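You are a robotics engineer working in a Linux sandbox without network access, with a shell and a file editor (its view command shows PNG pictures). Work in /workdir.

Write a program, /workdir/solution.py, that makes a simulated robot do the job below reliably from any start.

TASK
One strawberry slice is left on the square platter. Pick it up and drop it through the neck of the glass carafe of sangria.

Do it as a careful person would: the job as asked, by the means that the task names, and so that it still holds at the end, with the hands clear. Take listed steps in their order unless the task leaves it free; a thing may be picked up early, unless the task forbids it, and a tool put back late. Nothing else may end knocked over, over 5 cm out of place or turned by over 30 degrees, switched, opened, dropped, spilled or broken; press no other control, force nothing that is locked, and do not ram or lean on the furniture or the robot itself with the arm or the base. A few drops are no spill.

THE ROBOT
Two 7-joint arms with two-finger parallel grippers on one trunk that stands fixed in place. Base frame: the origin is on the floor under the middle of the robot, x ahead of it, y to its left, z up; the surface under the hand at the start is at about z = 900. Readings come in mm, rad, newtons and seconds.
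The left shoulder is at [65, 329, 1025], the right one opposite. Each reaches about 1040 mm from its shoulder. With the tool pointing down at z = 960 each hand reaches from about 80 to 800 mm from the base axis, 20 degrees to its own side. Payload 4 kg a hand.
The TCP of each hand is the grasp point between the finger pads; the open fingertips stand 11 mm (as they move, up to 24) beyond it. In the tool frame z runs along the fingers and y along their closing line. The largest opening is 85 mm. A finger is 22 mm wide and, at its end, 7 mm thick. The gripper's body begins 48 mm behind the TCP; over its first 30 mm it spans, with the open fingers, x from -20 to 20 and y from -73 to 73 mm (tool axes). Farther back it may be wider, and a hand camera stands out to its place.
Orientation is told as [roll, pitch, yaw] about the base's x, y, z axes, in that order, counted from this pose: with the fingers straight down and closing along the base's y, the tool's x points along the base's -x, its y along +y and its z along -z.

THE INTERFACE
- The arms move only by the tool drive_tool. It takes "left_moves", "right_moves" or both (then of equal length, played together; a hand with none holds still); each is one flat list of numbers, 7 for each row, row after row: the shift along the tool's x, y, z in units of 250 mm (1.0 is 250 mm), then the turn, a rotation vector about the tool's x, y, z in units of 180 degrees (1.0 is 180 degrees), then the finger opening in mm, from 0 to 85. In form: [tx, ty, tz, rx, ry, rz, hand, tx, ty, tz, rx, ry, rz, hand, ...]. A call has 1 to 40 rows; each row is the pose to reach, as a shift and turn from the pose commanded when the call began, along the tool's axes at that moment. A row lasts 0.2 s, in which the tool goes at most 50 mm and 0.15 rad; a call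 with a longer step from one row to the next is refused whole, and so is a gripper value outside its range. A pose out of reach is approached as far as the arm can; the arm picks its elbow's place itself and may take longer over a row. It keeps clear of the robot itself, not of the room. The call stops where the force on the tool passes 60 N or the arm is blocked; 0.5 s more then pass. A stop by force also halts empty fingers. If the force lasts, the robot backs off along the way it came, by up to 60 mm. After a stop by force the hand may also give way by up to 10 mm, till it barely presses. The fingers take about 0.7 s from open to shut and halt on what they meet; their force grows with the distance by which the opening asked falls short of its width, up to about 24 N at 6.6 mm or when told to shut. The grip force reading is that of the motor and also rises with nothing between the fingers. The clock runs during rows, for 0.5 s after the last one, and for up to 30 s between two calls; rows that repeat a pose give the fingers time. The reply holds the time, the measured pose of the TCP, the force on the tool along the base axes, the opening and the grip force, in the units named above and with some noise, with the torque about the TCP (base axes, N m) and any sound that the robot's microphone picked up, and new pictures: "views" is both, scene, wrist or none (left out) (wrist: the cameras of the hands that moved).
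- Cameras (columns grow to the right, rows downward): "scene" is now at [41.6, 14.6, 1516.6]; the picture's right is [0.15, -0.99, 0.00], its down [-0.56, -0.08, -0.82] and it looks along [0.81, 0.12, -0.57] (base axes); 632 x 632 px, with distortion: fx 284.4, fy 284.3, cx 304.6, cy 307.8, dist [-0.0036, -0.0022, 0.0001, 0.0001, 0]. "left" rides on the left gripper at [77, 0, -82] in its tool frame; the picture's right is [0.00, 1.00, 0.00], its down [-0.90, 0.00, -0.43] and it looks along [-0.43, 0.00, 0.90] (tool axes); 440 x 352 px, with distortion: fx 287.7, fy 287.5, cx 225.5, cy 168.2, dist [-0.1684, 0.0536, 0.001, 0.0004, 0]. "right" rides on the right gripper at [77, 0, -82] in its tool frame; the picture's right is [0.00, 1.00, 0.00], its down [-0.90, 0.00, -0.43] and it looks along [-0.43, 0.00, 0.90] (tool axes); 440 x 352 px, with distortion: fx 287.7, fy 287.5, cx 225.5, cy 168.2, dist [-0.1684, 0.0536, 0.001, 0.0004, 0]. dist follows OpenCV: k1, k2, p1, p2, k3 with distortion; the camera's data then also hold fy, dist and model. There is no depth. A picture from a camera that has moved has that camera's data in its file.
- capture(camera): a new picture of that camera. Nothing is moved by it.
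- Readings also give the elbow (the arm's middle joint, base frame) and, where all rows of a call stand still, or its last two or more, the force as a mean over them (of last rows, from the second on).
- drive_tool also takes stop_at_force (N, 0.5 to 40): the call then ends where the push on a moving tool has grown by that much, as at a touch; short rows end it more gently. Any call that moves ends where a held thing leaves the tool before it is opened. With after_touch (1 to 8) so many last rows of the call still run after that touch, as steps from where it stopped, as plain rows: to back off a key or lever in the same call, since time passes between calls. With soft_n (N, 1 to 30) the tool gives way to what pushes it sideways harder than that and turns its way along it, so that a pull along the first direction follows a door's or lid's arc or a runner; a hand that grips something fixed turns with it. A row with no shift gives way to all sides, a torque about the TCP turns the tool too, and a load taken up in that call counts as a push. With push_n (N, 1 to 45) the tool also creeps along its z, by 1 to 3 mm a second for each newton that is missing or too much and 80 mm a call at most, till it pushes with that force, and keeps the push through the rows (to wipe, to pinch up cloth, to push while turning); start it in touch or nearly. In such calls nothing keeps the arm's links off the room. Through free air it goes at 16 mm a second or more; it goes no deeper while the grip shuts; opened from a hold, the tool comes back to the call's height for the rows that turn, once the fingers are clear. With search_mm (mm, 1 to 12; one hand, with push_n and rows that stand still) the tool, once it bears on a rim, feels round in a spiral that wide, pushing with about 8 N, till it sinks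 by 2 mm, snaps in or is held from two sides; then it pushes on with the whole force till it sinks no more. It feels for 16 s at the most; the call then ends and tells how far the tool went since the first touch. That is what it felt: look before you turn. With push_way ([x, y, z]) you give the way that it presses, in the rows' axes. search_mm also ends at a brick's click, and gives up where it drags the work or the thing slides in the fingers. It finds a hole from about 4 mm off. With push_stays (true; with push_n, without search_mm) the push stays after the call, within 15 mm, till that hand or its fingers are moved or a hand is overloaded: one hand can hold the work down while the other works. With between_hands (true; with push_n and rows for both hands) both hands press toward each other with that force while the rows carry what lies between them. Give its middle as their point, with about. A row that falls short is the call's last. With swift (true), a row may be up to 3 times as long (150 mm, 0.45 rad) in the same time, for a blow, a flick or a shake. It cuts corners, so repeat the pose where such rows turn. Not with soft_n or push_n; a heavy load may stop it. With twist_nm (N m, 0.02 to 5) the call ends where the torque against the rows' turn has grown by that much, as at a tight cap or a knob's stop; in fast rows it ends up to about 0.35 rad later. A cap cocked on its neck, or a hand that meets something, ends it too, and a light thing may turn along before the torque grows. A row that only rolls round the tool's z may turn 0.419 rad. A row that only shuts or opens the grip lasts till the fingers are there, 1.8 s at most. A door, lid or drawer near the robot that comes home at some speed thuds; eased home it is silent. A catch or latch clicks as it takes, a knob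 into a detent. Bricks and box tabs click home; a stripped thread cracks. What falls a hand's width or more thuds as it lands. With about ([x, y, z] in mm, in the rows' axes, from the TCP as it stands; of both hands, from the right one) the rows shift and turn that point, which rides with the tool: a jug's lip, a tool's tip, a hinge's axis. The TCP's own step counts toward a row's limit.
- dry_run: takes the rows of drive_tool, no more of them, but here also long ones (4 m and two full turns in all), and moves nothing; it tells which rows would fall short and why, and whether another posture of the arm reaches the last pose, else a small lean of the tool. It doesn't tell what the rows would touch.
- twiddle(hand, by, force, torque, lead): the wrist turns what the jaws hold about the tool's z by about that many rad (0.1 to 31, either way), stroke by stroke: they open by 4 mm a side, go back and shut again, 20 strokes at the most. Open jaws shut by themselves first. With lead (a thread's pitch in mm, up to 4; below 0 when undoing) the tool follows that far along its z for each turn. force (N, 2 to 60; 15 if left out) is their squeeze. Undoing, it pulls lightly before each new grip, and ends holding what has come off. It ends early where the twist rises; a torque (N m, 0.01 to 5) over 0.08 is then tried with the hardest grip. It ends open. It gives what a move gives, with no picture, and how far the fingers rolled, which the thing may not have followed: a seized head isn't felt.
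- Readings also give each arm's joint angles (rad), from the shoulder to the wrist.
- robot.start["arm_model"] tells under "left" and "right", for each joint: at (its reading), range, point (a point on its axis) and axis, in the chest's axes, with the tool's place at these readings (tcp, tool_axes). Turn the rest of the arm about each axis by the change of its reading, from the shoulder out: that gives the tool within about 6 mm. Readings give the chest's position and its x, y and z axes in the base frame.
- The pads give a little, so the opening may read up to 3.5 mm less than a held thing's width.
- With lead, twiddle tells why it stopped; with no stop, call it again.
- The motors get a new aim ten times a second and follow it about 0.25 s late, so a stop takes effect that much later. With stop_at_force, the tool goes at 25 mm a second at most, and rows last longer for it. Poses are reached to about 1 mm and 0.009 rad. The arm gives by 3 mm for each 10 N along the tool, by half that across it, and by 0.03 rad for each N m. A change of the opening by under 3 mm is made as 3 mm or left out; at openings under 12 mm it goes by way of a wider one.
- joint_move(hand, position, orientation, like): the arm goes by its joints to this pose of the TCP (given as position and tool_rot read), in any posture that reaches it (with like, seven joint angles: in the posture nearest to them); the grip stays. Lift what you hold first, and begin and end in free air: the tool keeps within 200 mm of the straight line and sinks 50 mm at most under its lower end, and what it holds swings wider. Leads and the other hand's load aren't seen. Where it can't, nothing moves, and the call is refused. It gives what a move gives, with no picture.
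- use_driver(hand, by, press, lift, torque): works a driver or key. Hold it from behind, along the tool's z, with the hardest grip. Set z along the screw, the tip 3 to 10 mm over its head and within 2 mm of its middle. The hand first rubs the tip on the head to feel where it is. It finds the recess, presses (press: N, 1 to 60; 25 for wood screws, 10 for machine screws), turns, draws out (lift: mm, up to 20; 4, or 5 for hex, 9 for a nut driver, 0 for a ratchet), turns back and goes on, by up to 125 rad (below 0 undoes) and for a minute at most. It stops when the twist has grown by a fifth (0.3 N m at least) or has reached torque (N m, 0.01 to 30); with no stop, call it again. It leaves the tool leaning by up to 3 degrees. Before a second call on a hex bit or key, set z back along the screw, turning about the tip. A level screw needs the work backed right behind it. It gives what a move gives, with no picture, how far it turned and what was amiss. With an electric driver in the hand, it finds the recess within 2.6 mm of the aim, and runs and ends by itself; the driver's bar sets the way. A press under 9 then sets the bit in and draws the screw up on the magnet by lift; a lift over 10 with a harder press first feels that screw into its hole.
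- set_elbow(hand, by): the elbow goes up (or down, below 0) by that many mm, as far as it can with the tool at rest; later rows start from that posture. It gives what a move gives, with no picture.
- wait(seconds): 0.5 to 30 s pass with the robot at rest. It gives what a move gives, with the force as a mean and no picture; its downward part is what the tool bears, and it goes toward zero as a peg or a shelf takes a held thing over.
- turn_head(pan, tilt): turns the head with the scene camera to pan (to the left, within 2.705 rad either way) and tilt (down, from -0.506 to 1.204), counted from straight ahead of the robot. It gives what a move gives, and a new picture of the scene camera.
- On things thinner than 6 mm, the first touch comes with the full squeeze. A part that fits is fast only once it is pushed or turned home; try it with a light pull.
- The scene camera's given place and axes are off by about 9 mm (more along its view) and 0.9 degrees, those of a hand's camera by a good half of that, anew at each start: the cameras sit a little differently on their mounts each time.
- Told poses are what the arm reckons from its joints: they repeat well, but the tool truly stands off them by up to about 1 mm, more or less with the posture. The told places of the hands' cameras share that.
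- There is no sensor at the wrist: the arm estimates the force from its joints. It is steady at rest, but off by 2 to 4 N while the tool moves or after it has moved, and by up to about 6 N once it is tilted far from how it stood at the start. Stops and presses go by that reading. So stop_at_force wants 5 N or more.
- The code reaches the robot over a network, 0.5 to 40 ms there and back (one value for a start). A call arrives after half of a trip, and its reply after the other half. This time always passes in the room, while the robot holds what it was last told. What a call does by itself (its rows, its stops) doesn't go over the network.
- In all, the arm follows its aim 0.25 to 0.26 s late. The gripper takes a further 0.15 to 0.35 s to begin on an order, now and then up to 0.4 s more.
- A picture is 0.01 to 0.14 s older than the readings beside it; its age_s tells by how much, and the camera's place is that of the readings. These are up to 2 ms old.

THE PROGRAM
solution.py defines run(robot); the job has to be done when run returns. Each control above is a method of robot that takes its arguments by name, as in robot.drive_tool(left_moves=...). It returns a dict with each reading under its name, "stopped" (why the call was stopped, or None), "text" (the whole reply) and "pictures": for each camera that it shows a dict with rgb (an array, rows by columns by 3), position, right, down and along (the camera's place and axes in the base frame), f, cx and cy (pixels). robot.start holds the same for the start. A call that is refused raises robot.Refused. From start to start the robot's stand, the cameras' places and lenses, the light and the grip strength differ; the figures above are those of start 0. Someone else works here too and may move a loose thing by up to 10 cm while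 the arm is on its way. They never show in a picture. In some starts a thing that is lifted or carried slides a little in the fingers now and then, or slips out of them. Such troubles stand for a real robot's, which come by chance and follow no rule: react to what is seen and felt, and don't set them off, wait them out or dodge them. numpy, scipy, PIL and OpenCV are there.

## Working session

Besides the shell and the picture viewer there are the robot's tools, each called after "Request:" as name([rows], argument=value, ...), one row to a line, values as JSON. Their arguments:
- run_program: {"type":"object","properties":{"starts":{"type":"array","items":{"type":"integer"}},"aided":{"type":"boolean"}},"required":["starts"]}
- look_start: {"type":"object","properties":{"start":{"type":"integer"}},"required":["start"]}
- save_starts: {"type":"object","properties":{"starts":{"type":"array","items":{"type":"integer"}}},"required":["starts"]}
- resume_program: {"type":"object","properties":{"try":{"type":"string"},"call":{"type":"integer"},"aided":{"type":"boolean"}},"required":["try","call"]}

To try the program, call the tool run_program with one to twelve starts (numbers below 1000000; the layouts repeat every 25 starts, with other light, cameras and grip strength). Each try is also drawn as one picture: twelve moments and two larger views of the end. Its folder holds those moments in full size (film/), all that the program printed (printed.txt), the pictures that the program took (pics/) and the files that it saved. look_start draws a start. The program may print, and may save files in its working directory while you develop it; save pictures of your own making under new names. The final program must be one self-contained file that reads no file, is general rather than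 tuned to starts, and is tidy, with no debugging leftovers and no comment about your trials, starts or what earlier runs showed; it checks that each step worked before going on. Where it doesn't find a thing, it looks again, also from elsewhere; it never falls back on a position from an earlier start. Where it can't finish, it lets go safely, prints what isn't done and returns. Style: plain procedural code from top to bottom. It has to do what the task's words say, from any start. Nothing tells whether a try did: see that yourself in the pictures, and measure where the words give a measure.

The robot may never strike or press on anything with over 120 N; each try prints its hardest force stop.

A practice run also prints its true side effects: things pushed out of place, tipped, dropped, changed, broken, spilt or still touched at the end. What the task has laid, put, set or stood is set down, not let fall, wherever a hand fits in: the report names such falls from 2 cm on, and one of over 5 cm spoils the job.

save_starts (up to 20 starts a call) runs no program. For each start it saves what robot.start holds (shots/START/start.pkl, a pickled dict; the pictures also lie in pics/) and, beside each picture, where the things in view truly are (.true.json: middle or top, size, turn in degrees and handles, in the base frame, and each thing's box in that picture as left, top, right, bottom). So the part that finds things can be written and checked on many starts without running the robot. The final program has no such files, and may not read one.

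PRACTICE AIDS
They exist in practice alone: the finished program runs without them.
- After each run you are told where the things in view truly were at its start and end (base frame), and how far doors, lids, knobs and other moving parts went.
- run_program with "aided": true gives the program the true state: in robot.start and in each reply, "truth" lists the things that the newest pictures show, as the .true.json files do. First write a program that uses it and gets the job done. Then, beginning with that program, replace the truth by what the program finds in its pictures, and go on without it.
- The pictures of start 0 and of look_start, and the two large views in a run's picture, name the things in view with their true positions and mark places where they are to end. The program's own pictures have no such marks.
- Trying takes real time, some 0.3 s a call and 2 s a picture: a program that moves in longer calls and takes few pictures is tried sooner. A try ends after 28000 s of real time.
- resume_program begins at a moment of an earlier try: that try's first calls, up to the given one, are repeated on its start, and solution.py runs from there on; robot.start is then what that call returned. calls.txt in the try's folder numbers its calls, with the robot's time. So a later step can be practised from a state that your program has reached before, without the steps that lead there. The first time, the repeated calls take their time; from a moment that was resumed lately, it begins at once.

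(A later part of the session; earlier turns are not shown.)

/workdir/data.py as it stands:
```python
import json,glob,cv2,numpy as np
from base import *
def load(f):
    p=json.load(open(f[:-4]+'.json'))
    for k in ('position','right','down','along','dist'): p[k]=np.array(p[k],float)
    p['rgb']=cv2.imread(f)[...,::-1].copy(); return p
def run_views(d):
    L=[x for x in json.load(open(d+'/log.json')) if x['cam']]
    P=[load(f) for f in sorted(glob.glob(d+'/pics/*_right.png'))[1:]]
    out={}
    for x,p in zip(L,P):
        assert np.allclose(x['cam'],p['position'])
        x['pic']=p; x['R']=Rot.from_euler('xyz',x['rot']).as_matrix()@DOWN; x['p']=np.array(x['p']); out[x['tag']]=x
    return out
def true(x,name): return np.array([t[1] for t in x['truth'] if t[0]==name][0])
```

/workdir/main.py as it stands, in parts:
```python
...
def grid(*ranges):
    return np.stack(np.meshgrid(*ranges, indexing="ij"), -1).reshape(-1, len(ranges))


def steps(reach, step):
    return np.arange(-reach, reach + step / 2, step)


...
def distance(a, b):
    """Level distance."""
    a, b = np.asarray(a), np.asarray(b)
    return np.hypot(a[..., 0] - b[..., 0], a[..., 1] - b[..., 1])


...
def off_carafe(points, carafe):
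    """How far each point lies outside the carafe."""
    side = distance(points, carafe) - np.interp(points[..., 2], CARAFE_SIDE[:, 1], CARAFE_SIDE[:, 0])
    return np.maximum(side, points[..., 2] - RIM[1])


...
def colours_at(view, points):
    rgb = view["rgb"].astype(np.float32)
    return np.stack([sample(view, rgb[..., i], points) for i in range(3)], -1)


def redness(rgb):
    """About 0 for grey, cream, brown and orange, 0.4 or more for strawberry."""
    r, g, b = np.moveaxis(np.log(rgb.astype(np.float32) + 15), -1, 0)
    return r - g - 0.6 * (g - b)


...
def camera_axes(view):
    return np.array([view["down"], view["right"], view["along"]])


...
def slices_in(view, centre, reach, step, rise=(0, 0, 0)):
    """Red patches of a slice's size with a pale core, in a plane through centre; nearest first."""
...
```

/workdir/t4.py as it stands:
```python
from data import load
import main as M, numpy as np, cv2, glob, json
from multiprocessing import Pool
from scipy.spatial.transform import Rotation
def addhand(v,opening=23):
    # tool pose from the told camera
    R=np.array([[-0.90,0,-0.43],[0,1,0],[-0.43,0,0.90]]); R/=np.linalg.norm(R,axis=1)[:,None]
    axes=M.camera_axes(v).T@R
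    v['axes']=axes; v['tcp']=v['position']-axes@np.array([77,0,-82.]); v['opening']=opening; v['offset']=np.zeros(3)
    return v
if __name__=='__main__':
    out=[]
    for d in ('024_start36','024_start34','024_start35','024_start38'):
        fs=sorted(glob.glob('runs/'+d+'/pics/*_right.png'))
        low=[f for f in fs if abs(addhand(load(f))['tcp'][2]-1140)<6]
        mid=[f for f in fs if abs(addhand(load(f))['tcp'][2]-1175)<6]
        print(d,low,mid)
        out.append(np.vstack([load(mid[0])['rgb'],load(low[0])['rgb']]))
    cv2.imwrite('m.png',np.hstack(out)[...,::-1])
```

```bash
cd /workdir && for s in 30 31; do echo == $s; awk '/pick\(\) -> True/{f=1} f' runs/024_start$s/trace.txt | grep -v "feels_slice() -> False" | awk '/loose_slice\(\) -> None/{n++} n<1' | sed 's/q\[[^]]*\]//' | cut -c1-170 | tail -n +6 | head -50; done
```

```text
== 30
 119.7 drive([336.2, -85.7, 1189.0] M 30) -> None [336.1, -85.2, 1188.7]  
 120.4 drive([344.1, -67.4, 1189.0] M 30) -> None [344.0, -67.8, 1189.0]  
 121.1 look() -> . [('straw', [346.0, -80.0, 913.0], 8), ('sangr', [660.0, 0.0, 1009.0], 0)]
 121.1 platter_in([423.0, -2.2, 0.0]) -> [[421.0, 1.8, 0.0],-0.00] 
 121.1 slices_in([419.8, 3.6, 914.0] 360 1.00) -> [{top=[346.8, -75.5, 914.0] width=22.80 pale=0.20 heading=1.72 on_platter=True}] 
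 121.1 loose_slice() -> {top=[346.8, -75.5, 914.0] width=22.80 pale=0.20 heading=1.72 on_platter=True} 
 121.1 search() -> {top=[346.8, -75.5, 914.0] width=22.80 pale=0.20 heading=1.72 on_platter=True} 
 123.3 drive([336.6, -84.7, 1189.0] M 30) -> None [336.4, -84.9, 1188.8]  
 123.3 plan_grasp() -> [M,[-10.3, 0.0, 21.7]] 
 126.4 drive([368.6, -102.8, 995.9] M 30) -> None [368.6, -103.6, 995.0]  
 127.2 look() -> . [('straw', [346.0, -80.0, 913.0], 8), ('sangr', [660.0, 0.0, 1009.0], 0)]
 127.2 camera_offset() -> [-3.4, -3.4, 8.2] 
 128.7 look() -> . [('straw', [346.0, -80.0, 913.0], 8), ('sangr', [660.0, 0.0, 1009.0], 0)]
 128.7 slices_in([346.8, -75.5, 914.0] 55 0.50 [0.0, 0.0, 0.0]) -> [{top=[344.8, -76.5, 914.0] width=22.71 pale=0.21 heading=1.72 on_platter=True}] 
 128.7 plan_grasp() -> [M,[-10.3, -0.0, 21.7]] 
 129.7 drive([356.1, -90.7, 965.2] M 30) -> None [355.9, -90.8, 965.0]  
 130.4 look() -> . [('straw', [346.0, -80.0, 913.0], 8), ('sangr', [660.0, 0.0, 1009.0], 0)]
 130.4 camera_offset() -> [-3.4, -3.4, 8.2] 
 132.1 look() -> . [('straw', [346.0, -80.0, 913.0], 8), ('sangr', [660.0, 0.0, 1009.0], 0)]
 132.1 slices_in([344.8, -76.5, 914.0] 55 0.50 [0.0, 0.0, 0.0]) -> [{top=[342.9, -79.3, 914.0] width=15.36 pale=0.13 heading=2.09 on_platter=True}] 
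 133.7 drive([369.7, -107.6, 1005.1] M 10) -> None [369.2, -108.1, 1005.5]  
 135.1 drive([377.2, -116.9, 1027.0] M 30) -> None [377.3, -116.7, 1027.3]  
 138.2 drive([336.6, -84.7, 1189.0] M 30) -> None [336.8, -85.7, 1189.0]  
 138.2 pick() -> False 
 139.0 drive([344.1, -67.4, 1189.0] M 30) -> None [344.3, -66.8, 1188.2]  
 139.7 look() -> . [('straw', [346.0, -80.0, 913.0], 8), ('sangr', [660.0, 0.0, 1009.0], 0)]
 139.7 platter_in([421.0, 1.8, 0.0]) -> [[420.0, 1.8, 0.0],-0.00] 
 139.7 slices_in([419.8, 3.6, 914.0] 360 1.00) -> [{top=[347.0, -75.4, 914.0] width=21.98 pale=0.20 heading=1.70 on_platter=True}] 
 139.7 loose_slice() -> {top=[347.0, -75.4, 914.0] width=21.98 pale=0.20 heading=1.70 on_platter=True} 
 139.7 search() -> {top=[347.0, -75.4, 914.0] width=21.98 pale=0.20 heading=1.70 on_platter=True} 
 141.5 drive([336.7, -84.6, 1189.0] M 30) -> None [336.4, -84.5, 1189.0]  
 141.5 plan_grasp() -> [M,[-10.3, 0.0, 21.7]] 
 144.8 drive([368.2, -103.2, 995.9] M 30) -> None [368.2, -104.8, 995.2]  
 145.5 look() -> . [('straw', [346.0, -80.0, 913.0], 8), ('sangr', [660.0, 0.0, 1009.0], 0)]
 145.5 slices_in([347.0, -75.4, 914.0] 55 0.50 [0.0, 0.0, 0.0]) -> [{top=[344.6, -76.4, 914.0] width=22.77 pale=0.21 heading=1.71 on_platter=True}] 
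 145.5 plan_grasp() -> [M,[-10.3, -0.0, 21.7]] 
 146.5 drive([355.8, -90.7, 965.2] M 30) -> None [355.2, -90.7, 966.0]  
 147.2 look() -> . [('straw', [346.0, -80.0, 913.0], 8), ('sangr', [660.0, 0.0, 1009.0], 0)]
 147.2 slices_in([344.6, -76.4, 914.0] 55 0.50 [0.0, 0.0, 0.0]) -> [{top=[342.7, -79.4, 914.0] width=15.29 pale=0.12 heading=2.11 on_platter=True}] 
 148.8 drive([368.4, -107.6, 1005.5] M 10) -> None [368.6, -107.7, 1005.2]  
 150.2 drive([375.8, -117.0, 1027.5] M 30) -> None [376.2, -117.0, 1028.0]  
 153.4 drive([336.7, -84.6, 1189.0] M 30) -> None [336.7, -84.1, 1188.9]  
 153.4 pick() -> False 
 154.2 drive([344.1, -67.4, 1189.0] M 30) -> None [344.6, -67.2, 1188.8]  
 154.9 look() -> . [('straw', [346.0, -80.0, 913.0], 8), ('sangr', [660.0, 0.0, 1009.0], 0)]
 154.9 platter_in([420.0, 1.8, 0.0]) -> [[420.0, 0.8, 0.0],-0.00] 
 154.9 slices_in([419.8, 3.6, 914.0] 360 1.00) -> [{top=[346.7, -75.7, 914.0] width=22.56 pale=0.20 heading=1.69 on_platter=True}] 
== 31
 123.0 drive([412.2, -44.0, 1189.0] M 30) -> None [411.9, -44.2, 1189.6]  
 124.1 drive([349.8, -22.0, 1189.0] M 30) -> None [350.3, -22.1, 1187.7]  
 124.9 look() -> . [('straw', [421.0, -38.0, 915.0], 17), ('sangr', [660.0, 50.0, 1009.0], 0)]
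 124.9 platter_in([418.1, 45.4, 0.0]) -> [[422.1, 53.4, 0.0],-0.00] 
 124.9 slices_in([420.3, 54.1, 914.0] 360 1.00) -> [{top=[425.0, -33.3, 914.0] width=23.95 pale=0.28 heading=1.36 on_platter=True}] 
 124.9 loose_slice() -> {top=[425.0, -33.3, 914.0] width=23.95 pale=0.28 heading=1.36 on_platter=True} 
 124.9 search() -> {top=[425.0, -33.3, 914.0] width=23.95 pale=0.28 heading=1.36 on_platter=True} 
 127.4 drive([414.3, -42.0, 1189.0] M 30) -> None [415.1, -42.3, 1189.1]  
 127.4 plan_grasp() -> [M,[-10.5, 0.0, 21.6]] 
 129.6 drive([423.3, -54.5, 1000.2] M 30) -> None [423.8, -53.8, 1000.0]  
 130.3 look() -> . [('straw', [421.0, -38.0, 915.0], 17), ('sangr', [660.0, 50.0, 1009.0], 0)]
 130.3 camera_offset() -> [-7.9, -2.3, 0.7] 
 131.8 look() -> . [('straw', [421.0, -38.0, 915.0], 17), ('sangr', [660.0, 50.0, 1009.0], 0)]
 131.8 slices_in([425.0, -33.3, 914.0] 55 0.50 [0.0, -0.2, 0.0]) -> [{top=[423.0, -32.3, 913.9] width=23.50 pale=0.15 heading=1.17 on_platter=False}] 
 133.3 drive([422.3, -69.1, 1042.3] M 10) -> None [421.4, -68.7, 1042.1]  
 134.8 drive([421.6, -77.7, 1065.8] M 30) -> None [421.4, -77.8, 1066.2]  
 136.9 drive([414.3, -42.0, 1189.0] M 30) -> None [413.9, -41.6, 1188.6]  
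 136.9 pick() -> False 
 138.1 drive([349.8, -22.0, 1189.0] M 30) -> None [350.0, -22.5, 1189.1]  
 138.8 look() -> . [('straw', [421.0, -38.0, 915.0], 17), ('sangr', [660.0, 50.0, 1009.0], 0)]
 138.8 platter_in([422.1, 53.4, 0.0]) -> [[422.1, 53.4, 0.0],-0.00] 
 138.8 slices_in([420.3, 54.1, 914.0] 360 1.00) -> [{top=[425.3, -32.9, 914.0] width=24.12 pale=0.27 heading=1.37 on_platter=True}] 
 138.8 loose_slice() -> {top=[425.3, -32.9, 914.0] width=24.12 pale=0.27 heading=1.37 on_platter=True} 
 138.8 search() -> {top=[425.3, -32.9, 914.0] width=24.12 pale=0.27 heading=1.37 on_platter=True} 
 141.0 drive([414.7, -41.7, 1189.0] M 30) -> None [415.3, -42.0, 1189.0]  
 141.0 plan_grasp() -> [M,[-10.5, -0.0, 21.6]] 
 143.1 drive([423.8, -55.0, 1000.0] M 30) -> None [422.6, -55.4, 999.6]  
 143.9 look() -> . [('straw', [421.0, -38.0, 915.0], 17), ('sangr', [660.0, 50.0, 1009.0], 0)]
 143.9 camera_offset() -> [-7.9, -2.3, 0.7] 
 145.6 look() -> . [('straw', [421.0, -38.0, 915.0], 17), ('sangr', [660.0, 50.0, 1009.0], 0)]
 145.6 slices_in([425.3, -32.9, 914.0] 55 0.50 [0.0, -0.1, 0.0]) -> [{top=[422.8, -32.6, 913.9] width=23.41 pale=0.16 heading=1.26 on_platter=False}] 
 145.6 plan_grasp() -> [M,[-10.5, 0.0, 21.6]] 
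 146.5 drive([420.9, -43.0, 967.1] M 30) -> None [420.4, -42.8, 967.1]  
 147.3 look() -> . [('straw', [421.0, -38.0, 915.0], 17), ('sangr', [660.0, 50.0, 1009.0], 0)]
 147.3 slices_in([422.8, -32.6, 914.0] 55 0.50 [0.0, -0.1, 0.0]) -> [] 
 148.8 drive([417.2, -58.3, 1009.5] M 10) -> None [417.4, -59.2, 1009.7]  
 150.3 drive([415.6, -67.1, 1032.9] M 30) -> None [415.6, -66.9, 1033.1]  
 152.3 drive([414.7, -41.7, 1189.0] M 30) -> None [414.6, -41.6, 1189.0]  
 152.3 pick() -> False 
 153.5 drive([349.8, -22.0, 1189.0] M 30) -> None [349.9, -22.5, 1188.4]  
 154.2 look() -> . [('straw', [421.0, -38.0, 915.0], 17), ('sangr', [660.0, 50.0, 1009.0], 0)]
 154.2 platter_in([422.1, 53.4, 0.0]) -> [[422.1, 53.4, 0.0],-0.00] 
 154.2 slices_in([420.3, 54.1, 914.0] 360 1.00) -> [{top=[424.9, -33.6, 914.0] width=23.70 pale=0.28 heading=1.39 on_platter=True}] 
```

```bash
cd /workdir && cat > t10.py <<'E'
from data import load
from t4 import addhand
import main as M, numpy as np, cv2, glob
out=[]
for s in (30,31,32,33,39,40):
    fs=sorted(glob.glob(f'runs/024_start{s}/pics/*_right.png'))
    low=[f for f in fs if addhand(load(f))['tcp'][2]<1010 and int(f.split('/')[-1][:3])>125]
    print(s,[f[-13:-10] for f in low])
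    pick=(low[1::2]+low[-1:]*4)[:4] if low else fs[-4:]
    out.append(np.hstack([load(f)['rgb'][90:330] for f in pick]))
cv2.imwrite('m.png',np.vstack(out)[...,::-1])
E
python3 t10.py; for s in 32 33; do echo == $s; awk '/pick\(\) -> True/{f=1} f' runs/024_start$s/trace.txt | grep -v "feels_slice() -> False" | grep -v "drive\|look()" | cut -c1-170 | head -30; done
```

```text
30 ['127', '129', '131', '132', '144', '146']
31 ['133', '134', '146', '147', '149']
32 ['126', '132', '139', '203', '218', '231']
33 ['127', '128', '140', '141']
39 ['130', '131', '133', '134', '140', '231', '257', '259', '265', '347']
40 ['130', '131', '134', '135', '141', '269', '282', '284', '290', '429', '442', '444', '449', '576', '589', '591', '596', '711']
== 32
 104.0 pick() -> True 
 118.2 platter_in([417.2, -57.5, 0.0]) -> [[418.2, -49.5, 0.0],-0.00] 
 118.2 slices_in([419.9, -46.3, 914.0] 360 1.00) -> [{top=[388.6, 27.2, 914.0] width=22.47 pale=0.19 heading=2.76 on_platter=True}] 
 118.2 loose_slice() -> {top=[388.6, 27.2, 914.0] width=22.47 pale=0.19 heading=2.76 on_platter=True} 
 118.2 search() -> {top=[388.6, 27.2, 914.0] width=22.47 pale=0.19 heading=2.76 on_platter=True} 
 121.1 plan_grasp() -> [M,[0.0, 0.0, 21.5]] 
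 124.2 camera_offset() -> [-4.9, -4.5, -0.0] 
 125.7 slices_in([388.6, 27.2, 914.0] 55 0.50 [0.0, 0.0, 0.0]) -> [{top=[389.5, 28.8, 914.0] width=23.26 pale=0.27 heading=2.68 on_platter=True}] 
 125.7 plan_grasp() -> [M,[0.0, 0.0, 21.5]] 
 127.4 camera_offset() -> [-4.9, -4.1, 0.7] 
 129.2 slices_in([389.5, 28.8, 914.0] 55 0.50 [0.0, 0.0, 0.0]) -> [{top=[389.5, 29.3, 914.0] width=23.49 pale=0.31 heading=2.67 on_platter=True}] 
 129.2 plan_grasp() -> [M,[0.0, 0.0, 21.5]] 
 134.3 touch_down([389.5, 29.3, 932.0] M) -> None 
 135.0 slices_in([389.5, 29.3, 917.1] 55 0.50 [0.0, 0.0, 0.0]) -> [{top=[389.6, 32.8, 917.1] width=22.77 pale=0.38 heading=2.63 on_platter=False}] 
 141.0 touch_down([389.6, 32.8, 935.1] M) -> None 
 141.7 slices_in([389.6, 32.8, 918.1] 55 0.50 [0.0, 0.0, 0.0]) -> [{top=[389.5, 33.3, 918.1] width=22.77 pale=0.34 heading=2.56 on_platter=False}] 
 201.1 feels_slice() -> True w 29.25 29.0
 201.1 close_gently() -> True 
 203.3 between_pads([0.0, 0.0, 21.5]) -> M red 0.00 corr 0.04
 206.4 holds_slice() -> False 
 210.8 pick() -> False 
 212.6 platter_in([418.2, -49.5, 0.0]) -> [[418.2, -49.5, 0.0],-0.00] 
 212.6 slices_in([389.5, 33.3, 914.0] 360 1.00) -> [] 
 212.6 loose_slice() -> None 
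 215.0 platter_in([418.2, -49.5, 0.0]) -> [[420.2, -50.5, 0.0],-0.02] 
 215.0 slices_in([389.5, 33.3, 914.0] 360 1.00) -> [{top=[389.7, 25.6, 914.0] width=23.39 pale=0.23 heading=2.75 on_platter=True}] 
 215.0 loose_slice() -> {top=[389.7, 25.6, 914.0] width=23.39 pale=0.23 heading=2.75 on_platter=True} 
 215.0 search() -> {top=[389.7, 25.6, 914.0] width=23.39 pale=0.23 heading=2.75 on_platter=True} 
 217.2 plan_grasp() -> [M,[0.0, 0.0, 21.5]] 
 220.4 slices_in([389.7, 25.6, 914.0] 55 0.50 [0.0, 0.0, 0.0]) -> [] 
== 33
 116.2 pick() -> True 
 130.5 platter_in([428.6, -0.1, 0.0]) -> [[427.6, 0.9, 0.0],-0.00] 
 130.5 slices_in([420.0, 4.1, 914.0] 360 1.00) -> [{top=[330.1, 29.6, 914.0] width=23.24 pale=0.22 heading=0.87 on_platter=True}] 
 130.5 loose_slice() -> {top=[330.1, 29.6, 914.0] width=23.24 pale=0.22 heading=0.87 on_platter=True} 
 130.5 search() -> {top=[330.1, 29.6, 914.0] width=23.24 pale=0.22 heading=0.87 on_platter=True} 
 133.1 plan_grasp() -> [M,[-0.6, 0.0, 21.6]] 
 136.8 camera_offset() -> [0.4, -1.5, 8.6] 
 138.3 slices_in([330.1, 29.6, 917.7] 55 0.50 [-0.4, 0.0, 0.0]) -> [] 
 144.2 pick() -> False 
 146.0 platter_in([427.6, 0.9, 0.0]) -> [[424.6, 0.9, 0.0],-0.00] 
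 146.0 slices_in([420.0, 4.1, 914.0] 360 1.00) -> [{top=[330.4, 29.3, 914.0] width=23.26 pale=0.23 heading=0.89 on_platter=True}] 
 146.0 loose_slice() -> {top=[330.4, 29.3, 914.0] width=23.26 pale=0.23 heading=0.89 on_platter=True} 
 146.0 search() -> {top=[330.4, 29.3, 914.0] width=23.26 pale=0.23 heading=0.89 on_platter=True} 
 148.2 plan_grasp() -> [M,[-0.5, 0.0, 21.6]] 
 151.9 camera_offset() -> [0.8, -1.5, 9.0] 
 153.7 slices_in([330.4, 29.3, 916.3] 55 0.50 [-0.4, 0.0, 0.0]) -> [] 
 159.7 pick() -> False 
 161.5 platter_in([424.6, 0.9, 0.0]) -> [[423.6, -0.1, 0.0],-0.00] 
 161.5 slices_in([420.0, 4.1, 914.0] 360 1.00) -> [{top=[329.8, 29.2, 914.0] width=23.47 pale=0.23 heading=0.95 on_platter=True}] 
 161.5 loose_slice() -> None 
 163.9 platter_in([423.6, -0.1, 0.0]) -> [[424.6, -0.1, 0.0],-0.02] 
 163.9 slices_in([420.0, 4.1, 914.0] 360 1.00) -> [] 
 163.9 loose_slice() -> None 
 166.4 platter_in([424.6, -0.1, 0.0]) -> [[423.6, -0.1, 0.0],-0.00] 
 166.4 slices_in([420.0, 4.1, 914.0] 360 1.00) -> [] 
 166.4 loose_slice() -> None 
 170.2 platter_in([423.6, -0.1, 0.0]) -> None 
 170.2 slices_in([420.0, 4.1, 914.0] 360 1.00) -> [] 
 170.2 loose_slice() -> None 
 172.9 platter_in([423.6, -0.1, 0.0]) -> None 
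```

View /workdir/m.png

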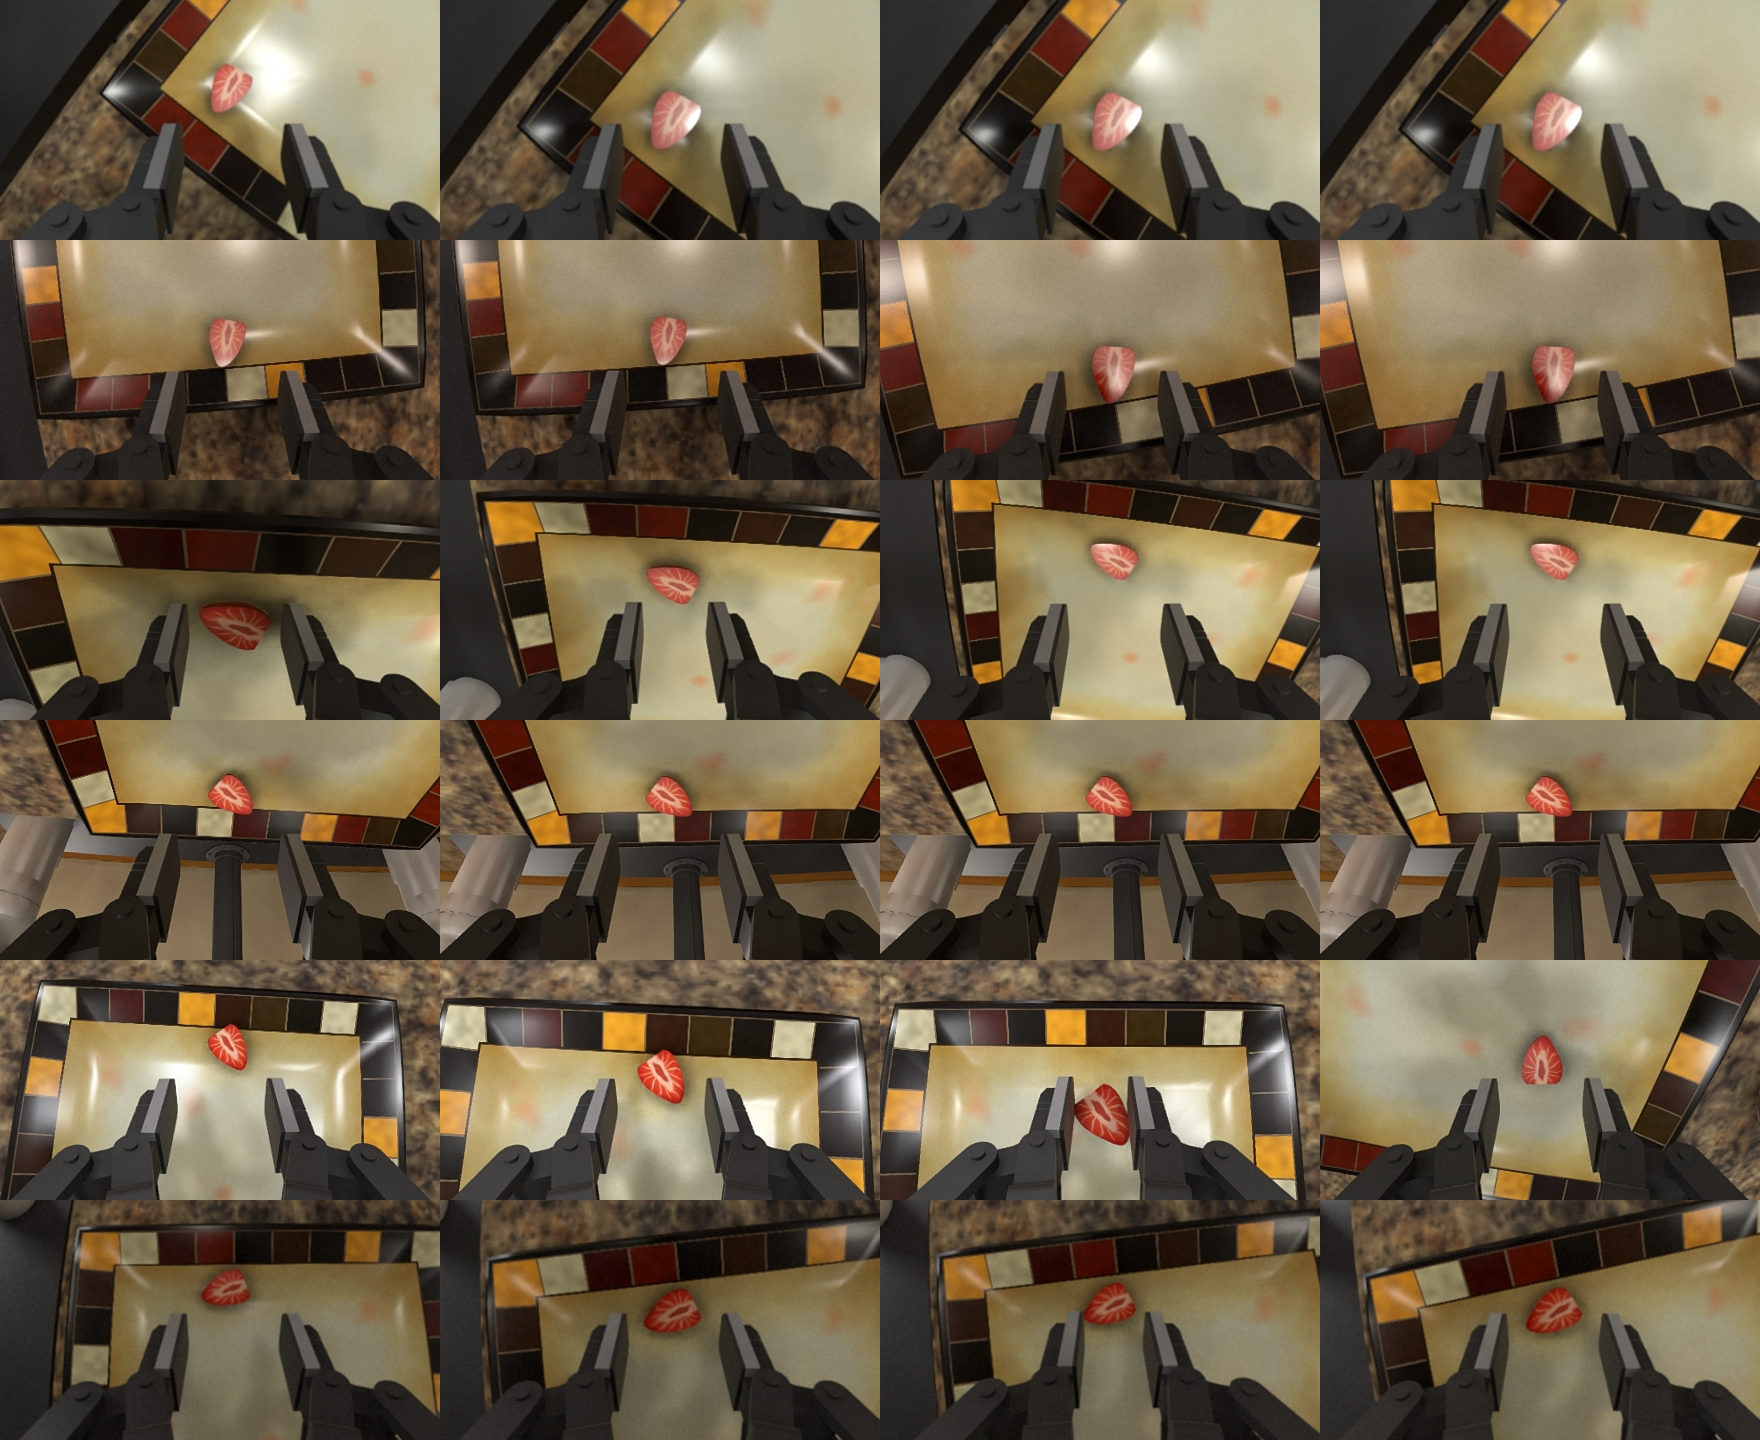

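```bash
cd /workdir && cat > ds.py <<'E'
from data import load
from t4 import addhand
import main as M, numpy as np, glob, re, pickle, sys
from multiprocessing import Pool
def views(d):
    try: T=open(d+'/trace.txt').read()
    except: return []
    looks=re.findall(r" look\(\) -> \. (\[.*\])",T)
    offs=re.findall(r"camera_offset\(\) -> (\[.*\])",T)
    fs=sorted(glob.glob(d+'/pics/*_right.png'),key=lambda f:int(f.split('/')[-1].split('_')[0]))[1:]
    if not offs or len(looks)!=len(fs): return []
    off=np.array(eval(offs[-1])); out=[]
    for f,l in zip(fs,looks):
        l=eval(l); s=[x for x in l if x[0]=='straw' and x[1][2]<935 and x[1][1]<400]; c=[x for x in l if x[0]=='sangr']
        v=addhand(load(f),42); v['position']=v['position']+off@M.camera_axes(v); v['file']=f
        v['true']=np.array(s[0][1]) if s else None; v['tilt']=s[0][2] if s else None
        v['carafe']=np.array(c[0][1]) if c else None
        out.append(v)
    return out
if __name__=='__main__':
    V=[v for vs in Pool(6).map(views,sorted(glob.glob('runs/01[5-9]_*')+glob.glob('runs/0[2-9]*'))) for v in vs]
    pickle.dump(V,open('ds.pkl','wb'))
    print(len(V),sum(v['true'] is not None and v['tcp'][2]<1020 for v in V),sum(v['true'] is not None and v['tcp'][2]>1180 for v in V), len({v['file'].split('/')[1] for v in V}))
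E
python3 ds.py; cat > t11.py <<'E'
import pickle, numpy as np, cv2
from main import *
V=[v for v in pickle.load(open('ds.pkl','rb')) if v['true'] is not None and v['tcp'][2]<1020]
rng=np.random.default_rng(0)
bad=[];good=[]
for v in V:
    c=v['true']+[0,0,3.5]
    s=[p for p in slices_in(v,c,55,0.5) if p['pale']>0.15 and p['width']>16 and distance(p['top'],c)<4]
    (good if s else bad).append(v)
print(len(good),len(bad))
seen=set(); ims=[]
for v in bad:
    k=(v['file'].split('/')[1],*np.round(v['tcp']/8))
    if k in seen: continue
    seen.add(k)
    pts=(v['true']+[0,0,3.5]+grid(steps(40,.5),steps(40,.5),[0])).reshape(161,161,3)
    im=colours_at(v,pts).astype(np.uint8); cv2.putText(im,v['file'][5:16].replace('start','')+v['file'][-14:-10],(0,12),0,.4,(0,255,255)); ims.append(im)
ims+=[ims[0]*0]*(-len(ims)%10)
cv2.imwrite('m.png',np.vstack([np.hstack(ims[i:i+10]) for i in range(0,len(ims),10)])[...,::-1])
E
python3 t11.py
```

```text
1190 484 236 56
110 374
```

View /workdir/m.png

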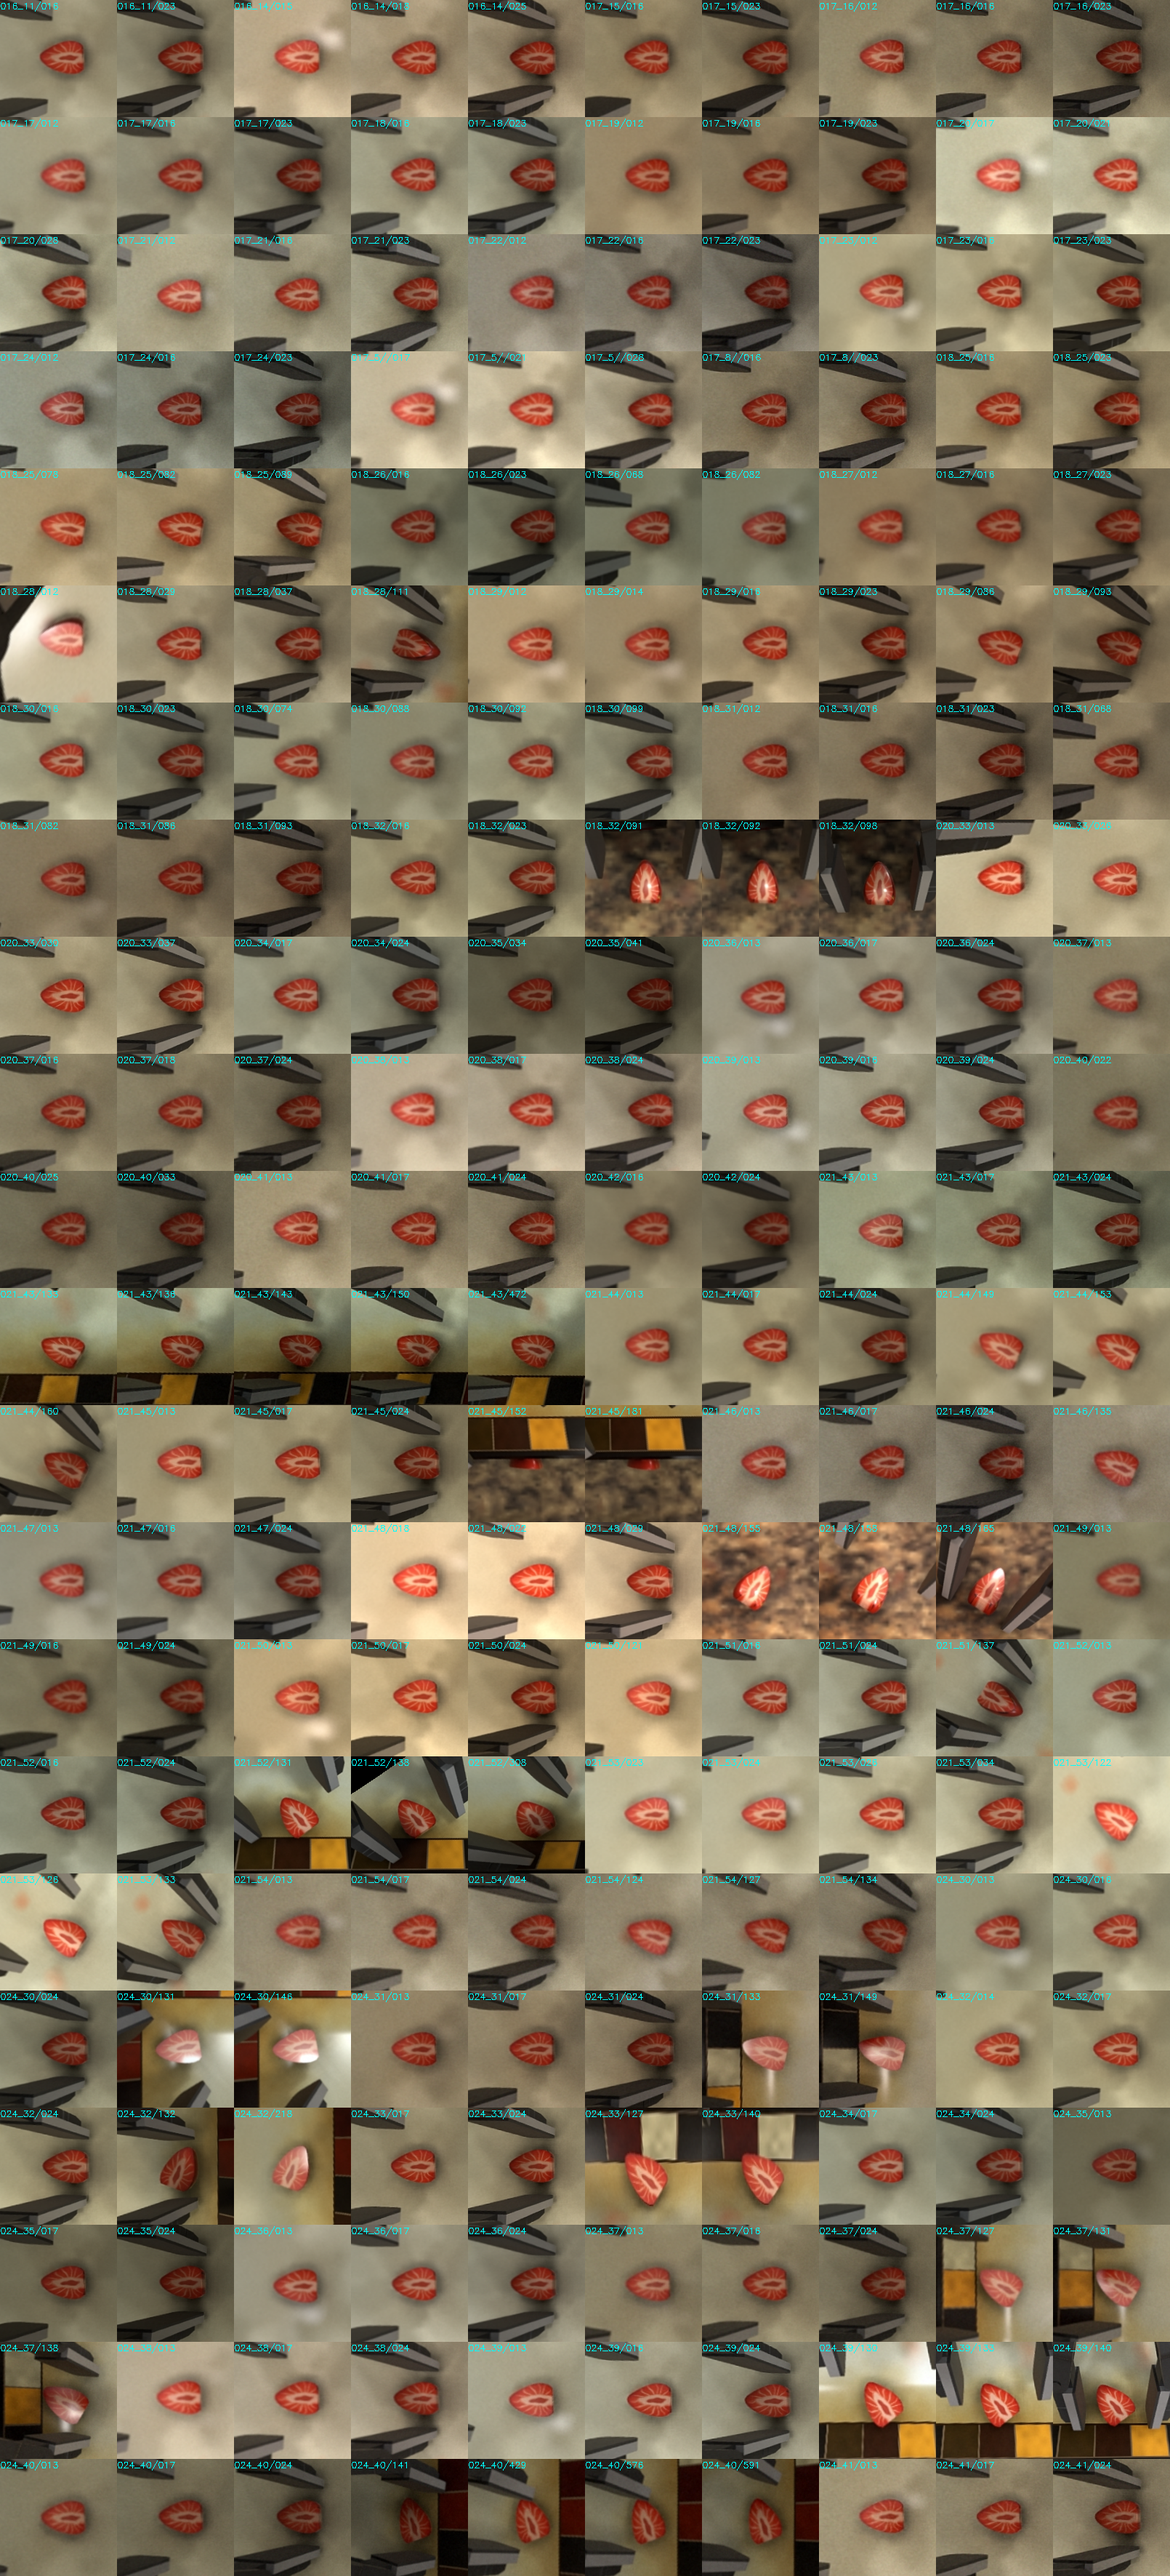

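```bash
cd /workdir && cat > t11.py <<'E'
import pickle, numpy as np, cv2
from main import *
from multiprocessing import Pool
def slices2(view, centre, reach, step, cuts):
    count = len(steps(reach, step))
    points = centre + grid(steps(reach, step), steps(reach, step), [0]).reshape(count, count, 3)
    rgb = colours_at(view, points)
    red = cv2.GaussianBlur(redness(rgb), (0, 0), 0.7 / step)
    level=np.median(view['rgb'][...,0])
    lg=np.log(rgb[...,1]+15); tex=np.abs(cv2.GaussianBlur(lg,(0,0),0.5/step)-cv2.GaussianBlur(lg,(0,0),2/step))
    found=[]
    for cut in cuts:
        mask = cv2.morphologyEx(((red > cut[0])&(rgb[...,0]>cut[1]*level)).astype(np.uint8), cv2.MORPH_CLOSE, np.ones((3, 3)))
        total, labels, stats, _ = cv2.connectedComponentsWithStats(mask)
        for label in range(1, total):
            if not 100 < stats[label, cv2.CC_STAT_AREA] * step ** 2 < 1200: continue
            hull = cv2.convexHull(np.argwhere(labels == label)[:, ::-1].astype(np.int32))
            body = cv2.fillConvexPoly(np.zeros_like(mask), hull, 1)
            inward = cv2.distanceTransform(body, cv2.DIST_L2, 3) * step
            core = inward > 0.55 * inward.max(); flesh = (inward > 1.2) & ~core
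            area = points[body > 0]
            main_axes = np.linalg.eigh(np.cov(area[:, :2].T))[1]
            width, length = np.ptp(area[:, :2] @ main_axes, axis=0)
            if not (11 < width < 32 and 20 < length < 43): continue
            pale = np.log((rgb[core, 1].mean() + 5) / (rgb[flesh, 1].mean() + 5))
            found.append(dict(cut=cut,top=area.mean(0),width=width,length=length,pale=pale,tex=np.median(tex[inward>3]),solid=stats[label, cv2.CC_STAT_AREA]/body.sum(),area=body.sum()*step**2,light=np.median(rgb[body>0,0])/level,red=np.median(red[body>0])))
    return found
CUTS=((0.28,0),(0.14,0),(0.28,0.8),(0.14,0.8),(0.28,1.1))
ALL=pickle.load(open('ds.pkl','rb'))
def one(i):
    v=ALL[i]
    if v['tcp'][2]<1020 and v['true'] is not None: return slices2(v,v['true']+[0,0,3.5],55,.5,CUTS)
    if v['tcp'][2]>1180: return slices2(v,np.array([420,0,914.]),360,1,CUTS)
    return []
if __name__=='__main__':
    R=Pool(6).map(one,range(len(ALL)))
    pickle.dump(R,open('cand.pkl','wb'))
    for name,sel in (('near',lambda v:v['tcp'][2]<1020),('far',lambda v:v['tcp'][2]>1180)):
      for cut in CUTS:
        T=[];F=[]
        for v,r in zip(ALL,R):
            if not sel(v): continue
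            for p in r:
                if p['cut']!=cut: continue
                if v['true'] is not None and distance(p['top'],v['true'])<14: T.append(p)
                elif v['carafe'] is None or off_carafe(np.linspace(p['top'],v['position'],80),v['carafe']).min()>0: F.append(p)
        print(name,cut,len(T),len(F))
        if cut in CUTS[:2]+CUTS[3:4]:
          for k in ('width','length','pale','tex','solid','light','red'):
            print('    ',k,np.percentile([p[k] for p in T],[0,1,5,50,95,100]).round(2),np.percentile([p[k] for p in F],[0,5,50,95,99,100]).round(2) if F else '')
E
python3 t11.py
```

```text
near (0.28, 0) 476 43
     width [11.73 13.27 21.46 23.16 23.84 25.33] [16.18 16.67 18.73 28.46 29.44 29.45]
     length [20.2  27.68 29.24 30.75 31.71 34.5 ] [20.13 20.66 24.82 37.09 37.8  37.93]
     pale [-0.1   0.07  0.26  0.38  0.47  0.6 ] [-0.08 -0.05  0.    0.06  0.07  0.08]
     tex [0.04 0.05 0.08 0.11 0.14 0.15] [0.01 0.01 0.02 0.03 0.03 0.03]
     solid [0.62 0.64 0.75 0.89 0.94 0.95] [0.96 0.96 0.98 0.99 0.99 0.99]
     light [0.66 0.69 0.72 1.06 1.88 3.54] [0.3  0.3  0.46 1.09 1.11 1.11]
     red [0.32 0.35 0.43 0.54 0.58 0.62] [0.46 0.47 0.67 0.76 0.78 0.79]
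near (0.14, 0) 460 107
     width [11.24 19.57 22.76 24.16 24.78 27.37] [12.64 14.94 20.71 28.84 30.84 31.1 ]
     length [28.41 29.42 30.27 31.81 32.55 37.44] [20.24 20.51 26.1  34.68 39.38 39.62]
     pale [0.02 0.14 0.29 0.39 0.48 0.65] [-0.34 -0.15 -0.    0.05  0.08  0.23]
     tex [0.04 0.05 0.08 0.12 0.14 0.15] [0.01 0.01 0.02 0.04 0.06 0.1 ]
     solid [0.83 0.92 0.96 0.97 0.98 0.98] [0.56 0.7  0.96 0.99 0.99 0.99]
     light [0.65 0.68 0.71 1.04 1.86 3.48] [0.05 0.17 0.4  0.99 1.11 1.11]
     red [0.27 0.31 0.41 0.51 0.56 0.6 ] [0.14 0.16 0.22 0.74 0.77 0.78]
near (0.28, 0.8) 448 20
near (0.14, 0.8) 462 22
     width [14.49 15.45 17.88 23.17 24.81 27.37] [14.86 18.66 21.23 26.74 26.99 27.02]
     length [20.19 21.08 22.57 30.81 32.18 39.57] [23.24 25.08 28.14 31.87 32.17 32.23]
     pale [-0.11 -0.05  0.06  0.35  0.47  0.59] [-0.3  -0.19 -0.13  0.03  0.03  0.03]
     tex [0.04 0.05 0.07 0.12 0.15 0.19] [0.01 0.01 0.01 0.03 0.04 0.04]
     solid [0.45 0.53 0.6  0.97 0.98 0.98] [0.37 0.4  0.89 0.99 0.99 0.99]
     light [0.79 0.8  0.81 1.06 1.88 3.48] [0.77 0.78 0.88 1.11 1.11 1.11]
     red [0.27 0.3  0.4  0.52 0.59 0.62] [0.57 0.57 0.67 0.74 0.74 0.74]
near (0.28, 1.1) 270 3
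far (0.28, 0) 179 757
     width [11.   11.18 11.77 21.7  24.4  26.61] [11.   12.84 23.96 29.01 29.73 30.37]
     length [20.01 20.41 21.94 29.47 33.52 38.89] [20.12 23.01 28.64 33.36 40.83 42.98]
     pale [-0.1  -0.04  0.04  0.21  0.51  0.61] [-0.49 -0.19 -0.06 -0.    0.03  0.23]
     tex [0.02 0.02 0.02 0.05 0.11 0.14] [0.01 0.01 0.02 0.05 0.09 0.11]
     solid [0.41 0.44 0.53 0.8  0.94 0.99] [0.52 0.82 0.97 0.99 1.   1.  ]
     light [0.76 0.78 0.9  2.16 2.49 2.63] [0.26 0.49 0.66 1.1  1.18 1.41]
     red [0.25 0.27 0.28 0.37 0.51 0.64] [0.27 0.31 0.57 0.69 0.72 0.75]
far (0.14, 0) 176 1815
     width [11.38 13.18 15.06 24.27 26.02 28.9 ] [11.01 12.38 22.12 30.86 31.83 32.  ]
     length [23.06 23.28 25.91 32.07 34.88 42.1 ] [20.02 21.16 27.68 36.77 41.45 42.99]
     pale [-0.22 -0.19 -0.09  0.18  0.46  0.64] [-0.58 -0.26 -0.03  0.04  0.1   0.39]
     tex [0.02 0.02 0.03 0.05 0.1  0.13] [0.   0.01 0.02 0.04 0.07 0.14]
     solid [0.57 0.61 0.7  0.95 0.97 0.98] [0.35 0.56 0.92 0.98 0.99 1.  ]
     light [0.52 0.73 0.91 2.13 2.45 2.62] [0.13 0.29 0.55 1.02 1.16 1.62]
     red [0.16 0.16 0.19 0.31 0.44 0.49] [0.12 0.14 0.2  0.6  0.64 0.66]
far (0.28, 0.8) 169 485
far (0.14, 0.8) 181 610
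     width [11.38 14.86 16.47 24.38 25.96 28.8 ] [11.01 12.1  21.63 28.91 30.72 31.75]
     length [22.32 24.83 27.14 32.25 34.87 42.48] [20.14 21.44 28.12 38.29 42.39 42.95]
     pale [0.03 0.05 0.09 0.19 0.42 0.61] [-0.27 -0.21 -0.1   0.03  0.06  0.09]
     tex [0.02 0.02 0.03 0.05 0.1  0.12] [0.   0.01 0.02 0.04 0.05 0.06]
     solid [0.57 0.61 0.7  0.95 0.97 0.98] [0.27 0.52 0.88 0.98 0.99 1.  ]
     light [0.99 1.02 1.62 2.12 2.45 2.62] [0.77 0.81 0.93 1.11 1.19 1.43]
     red [0.16 0.16 0.19 0.32 0.43 0.48] [0.13 0.14 0.6  0.69 0.72 0.81]
far (0.28, 1.1) 164 119
```

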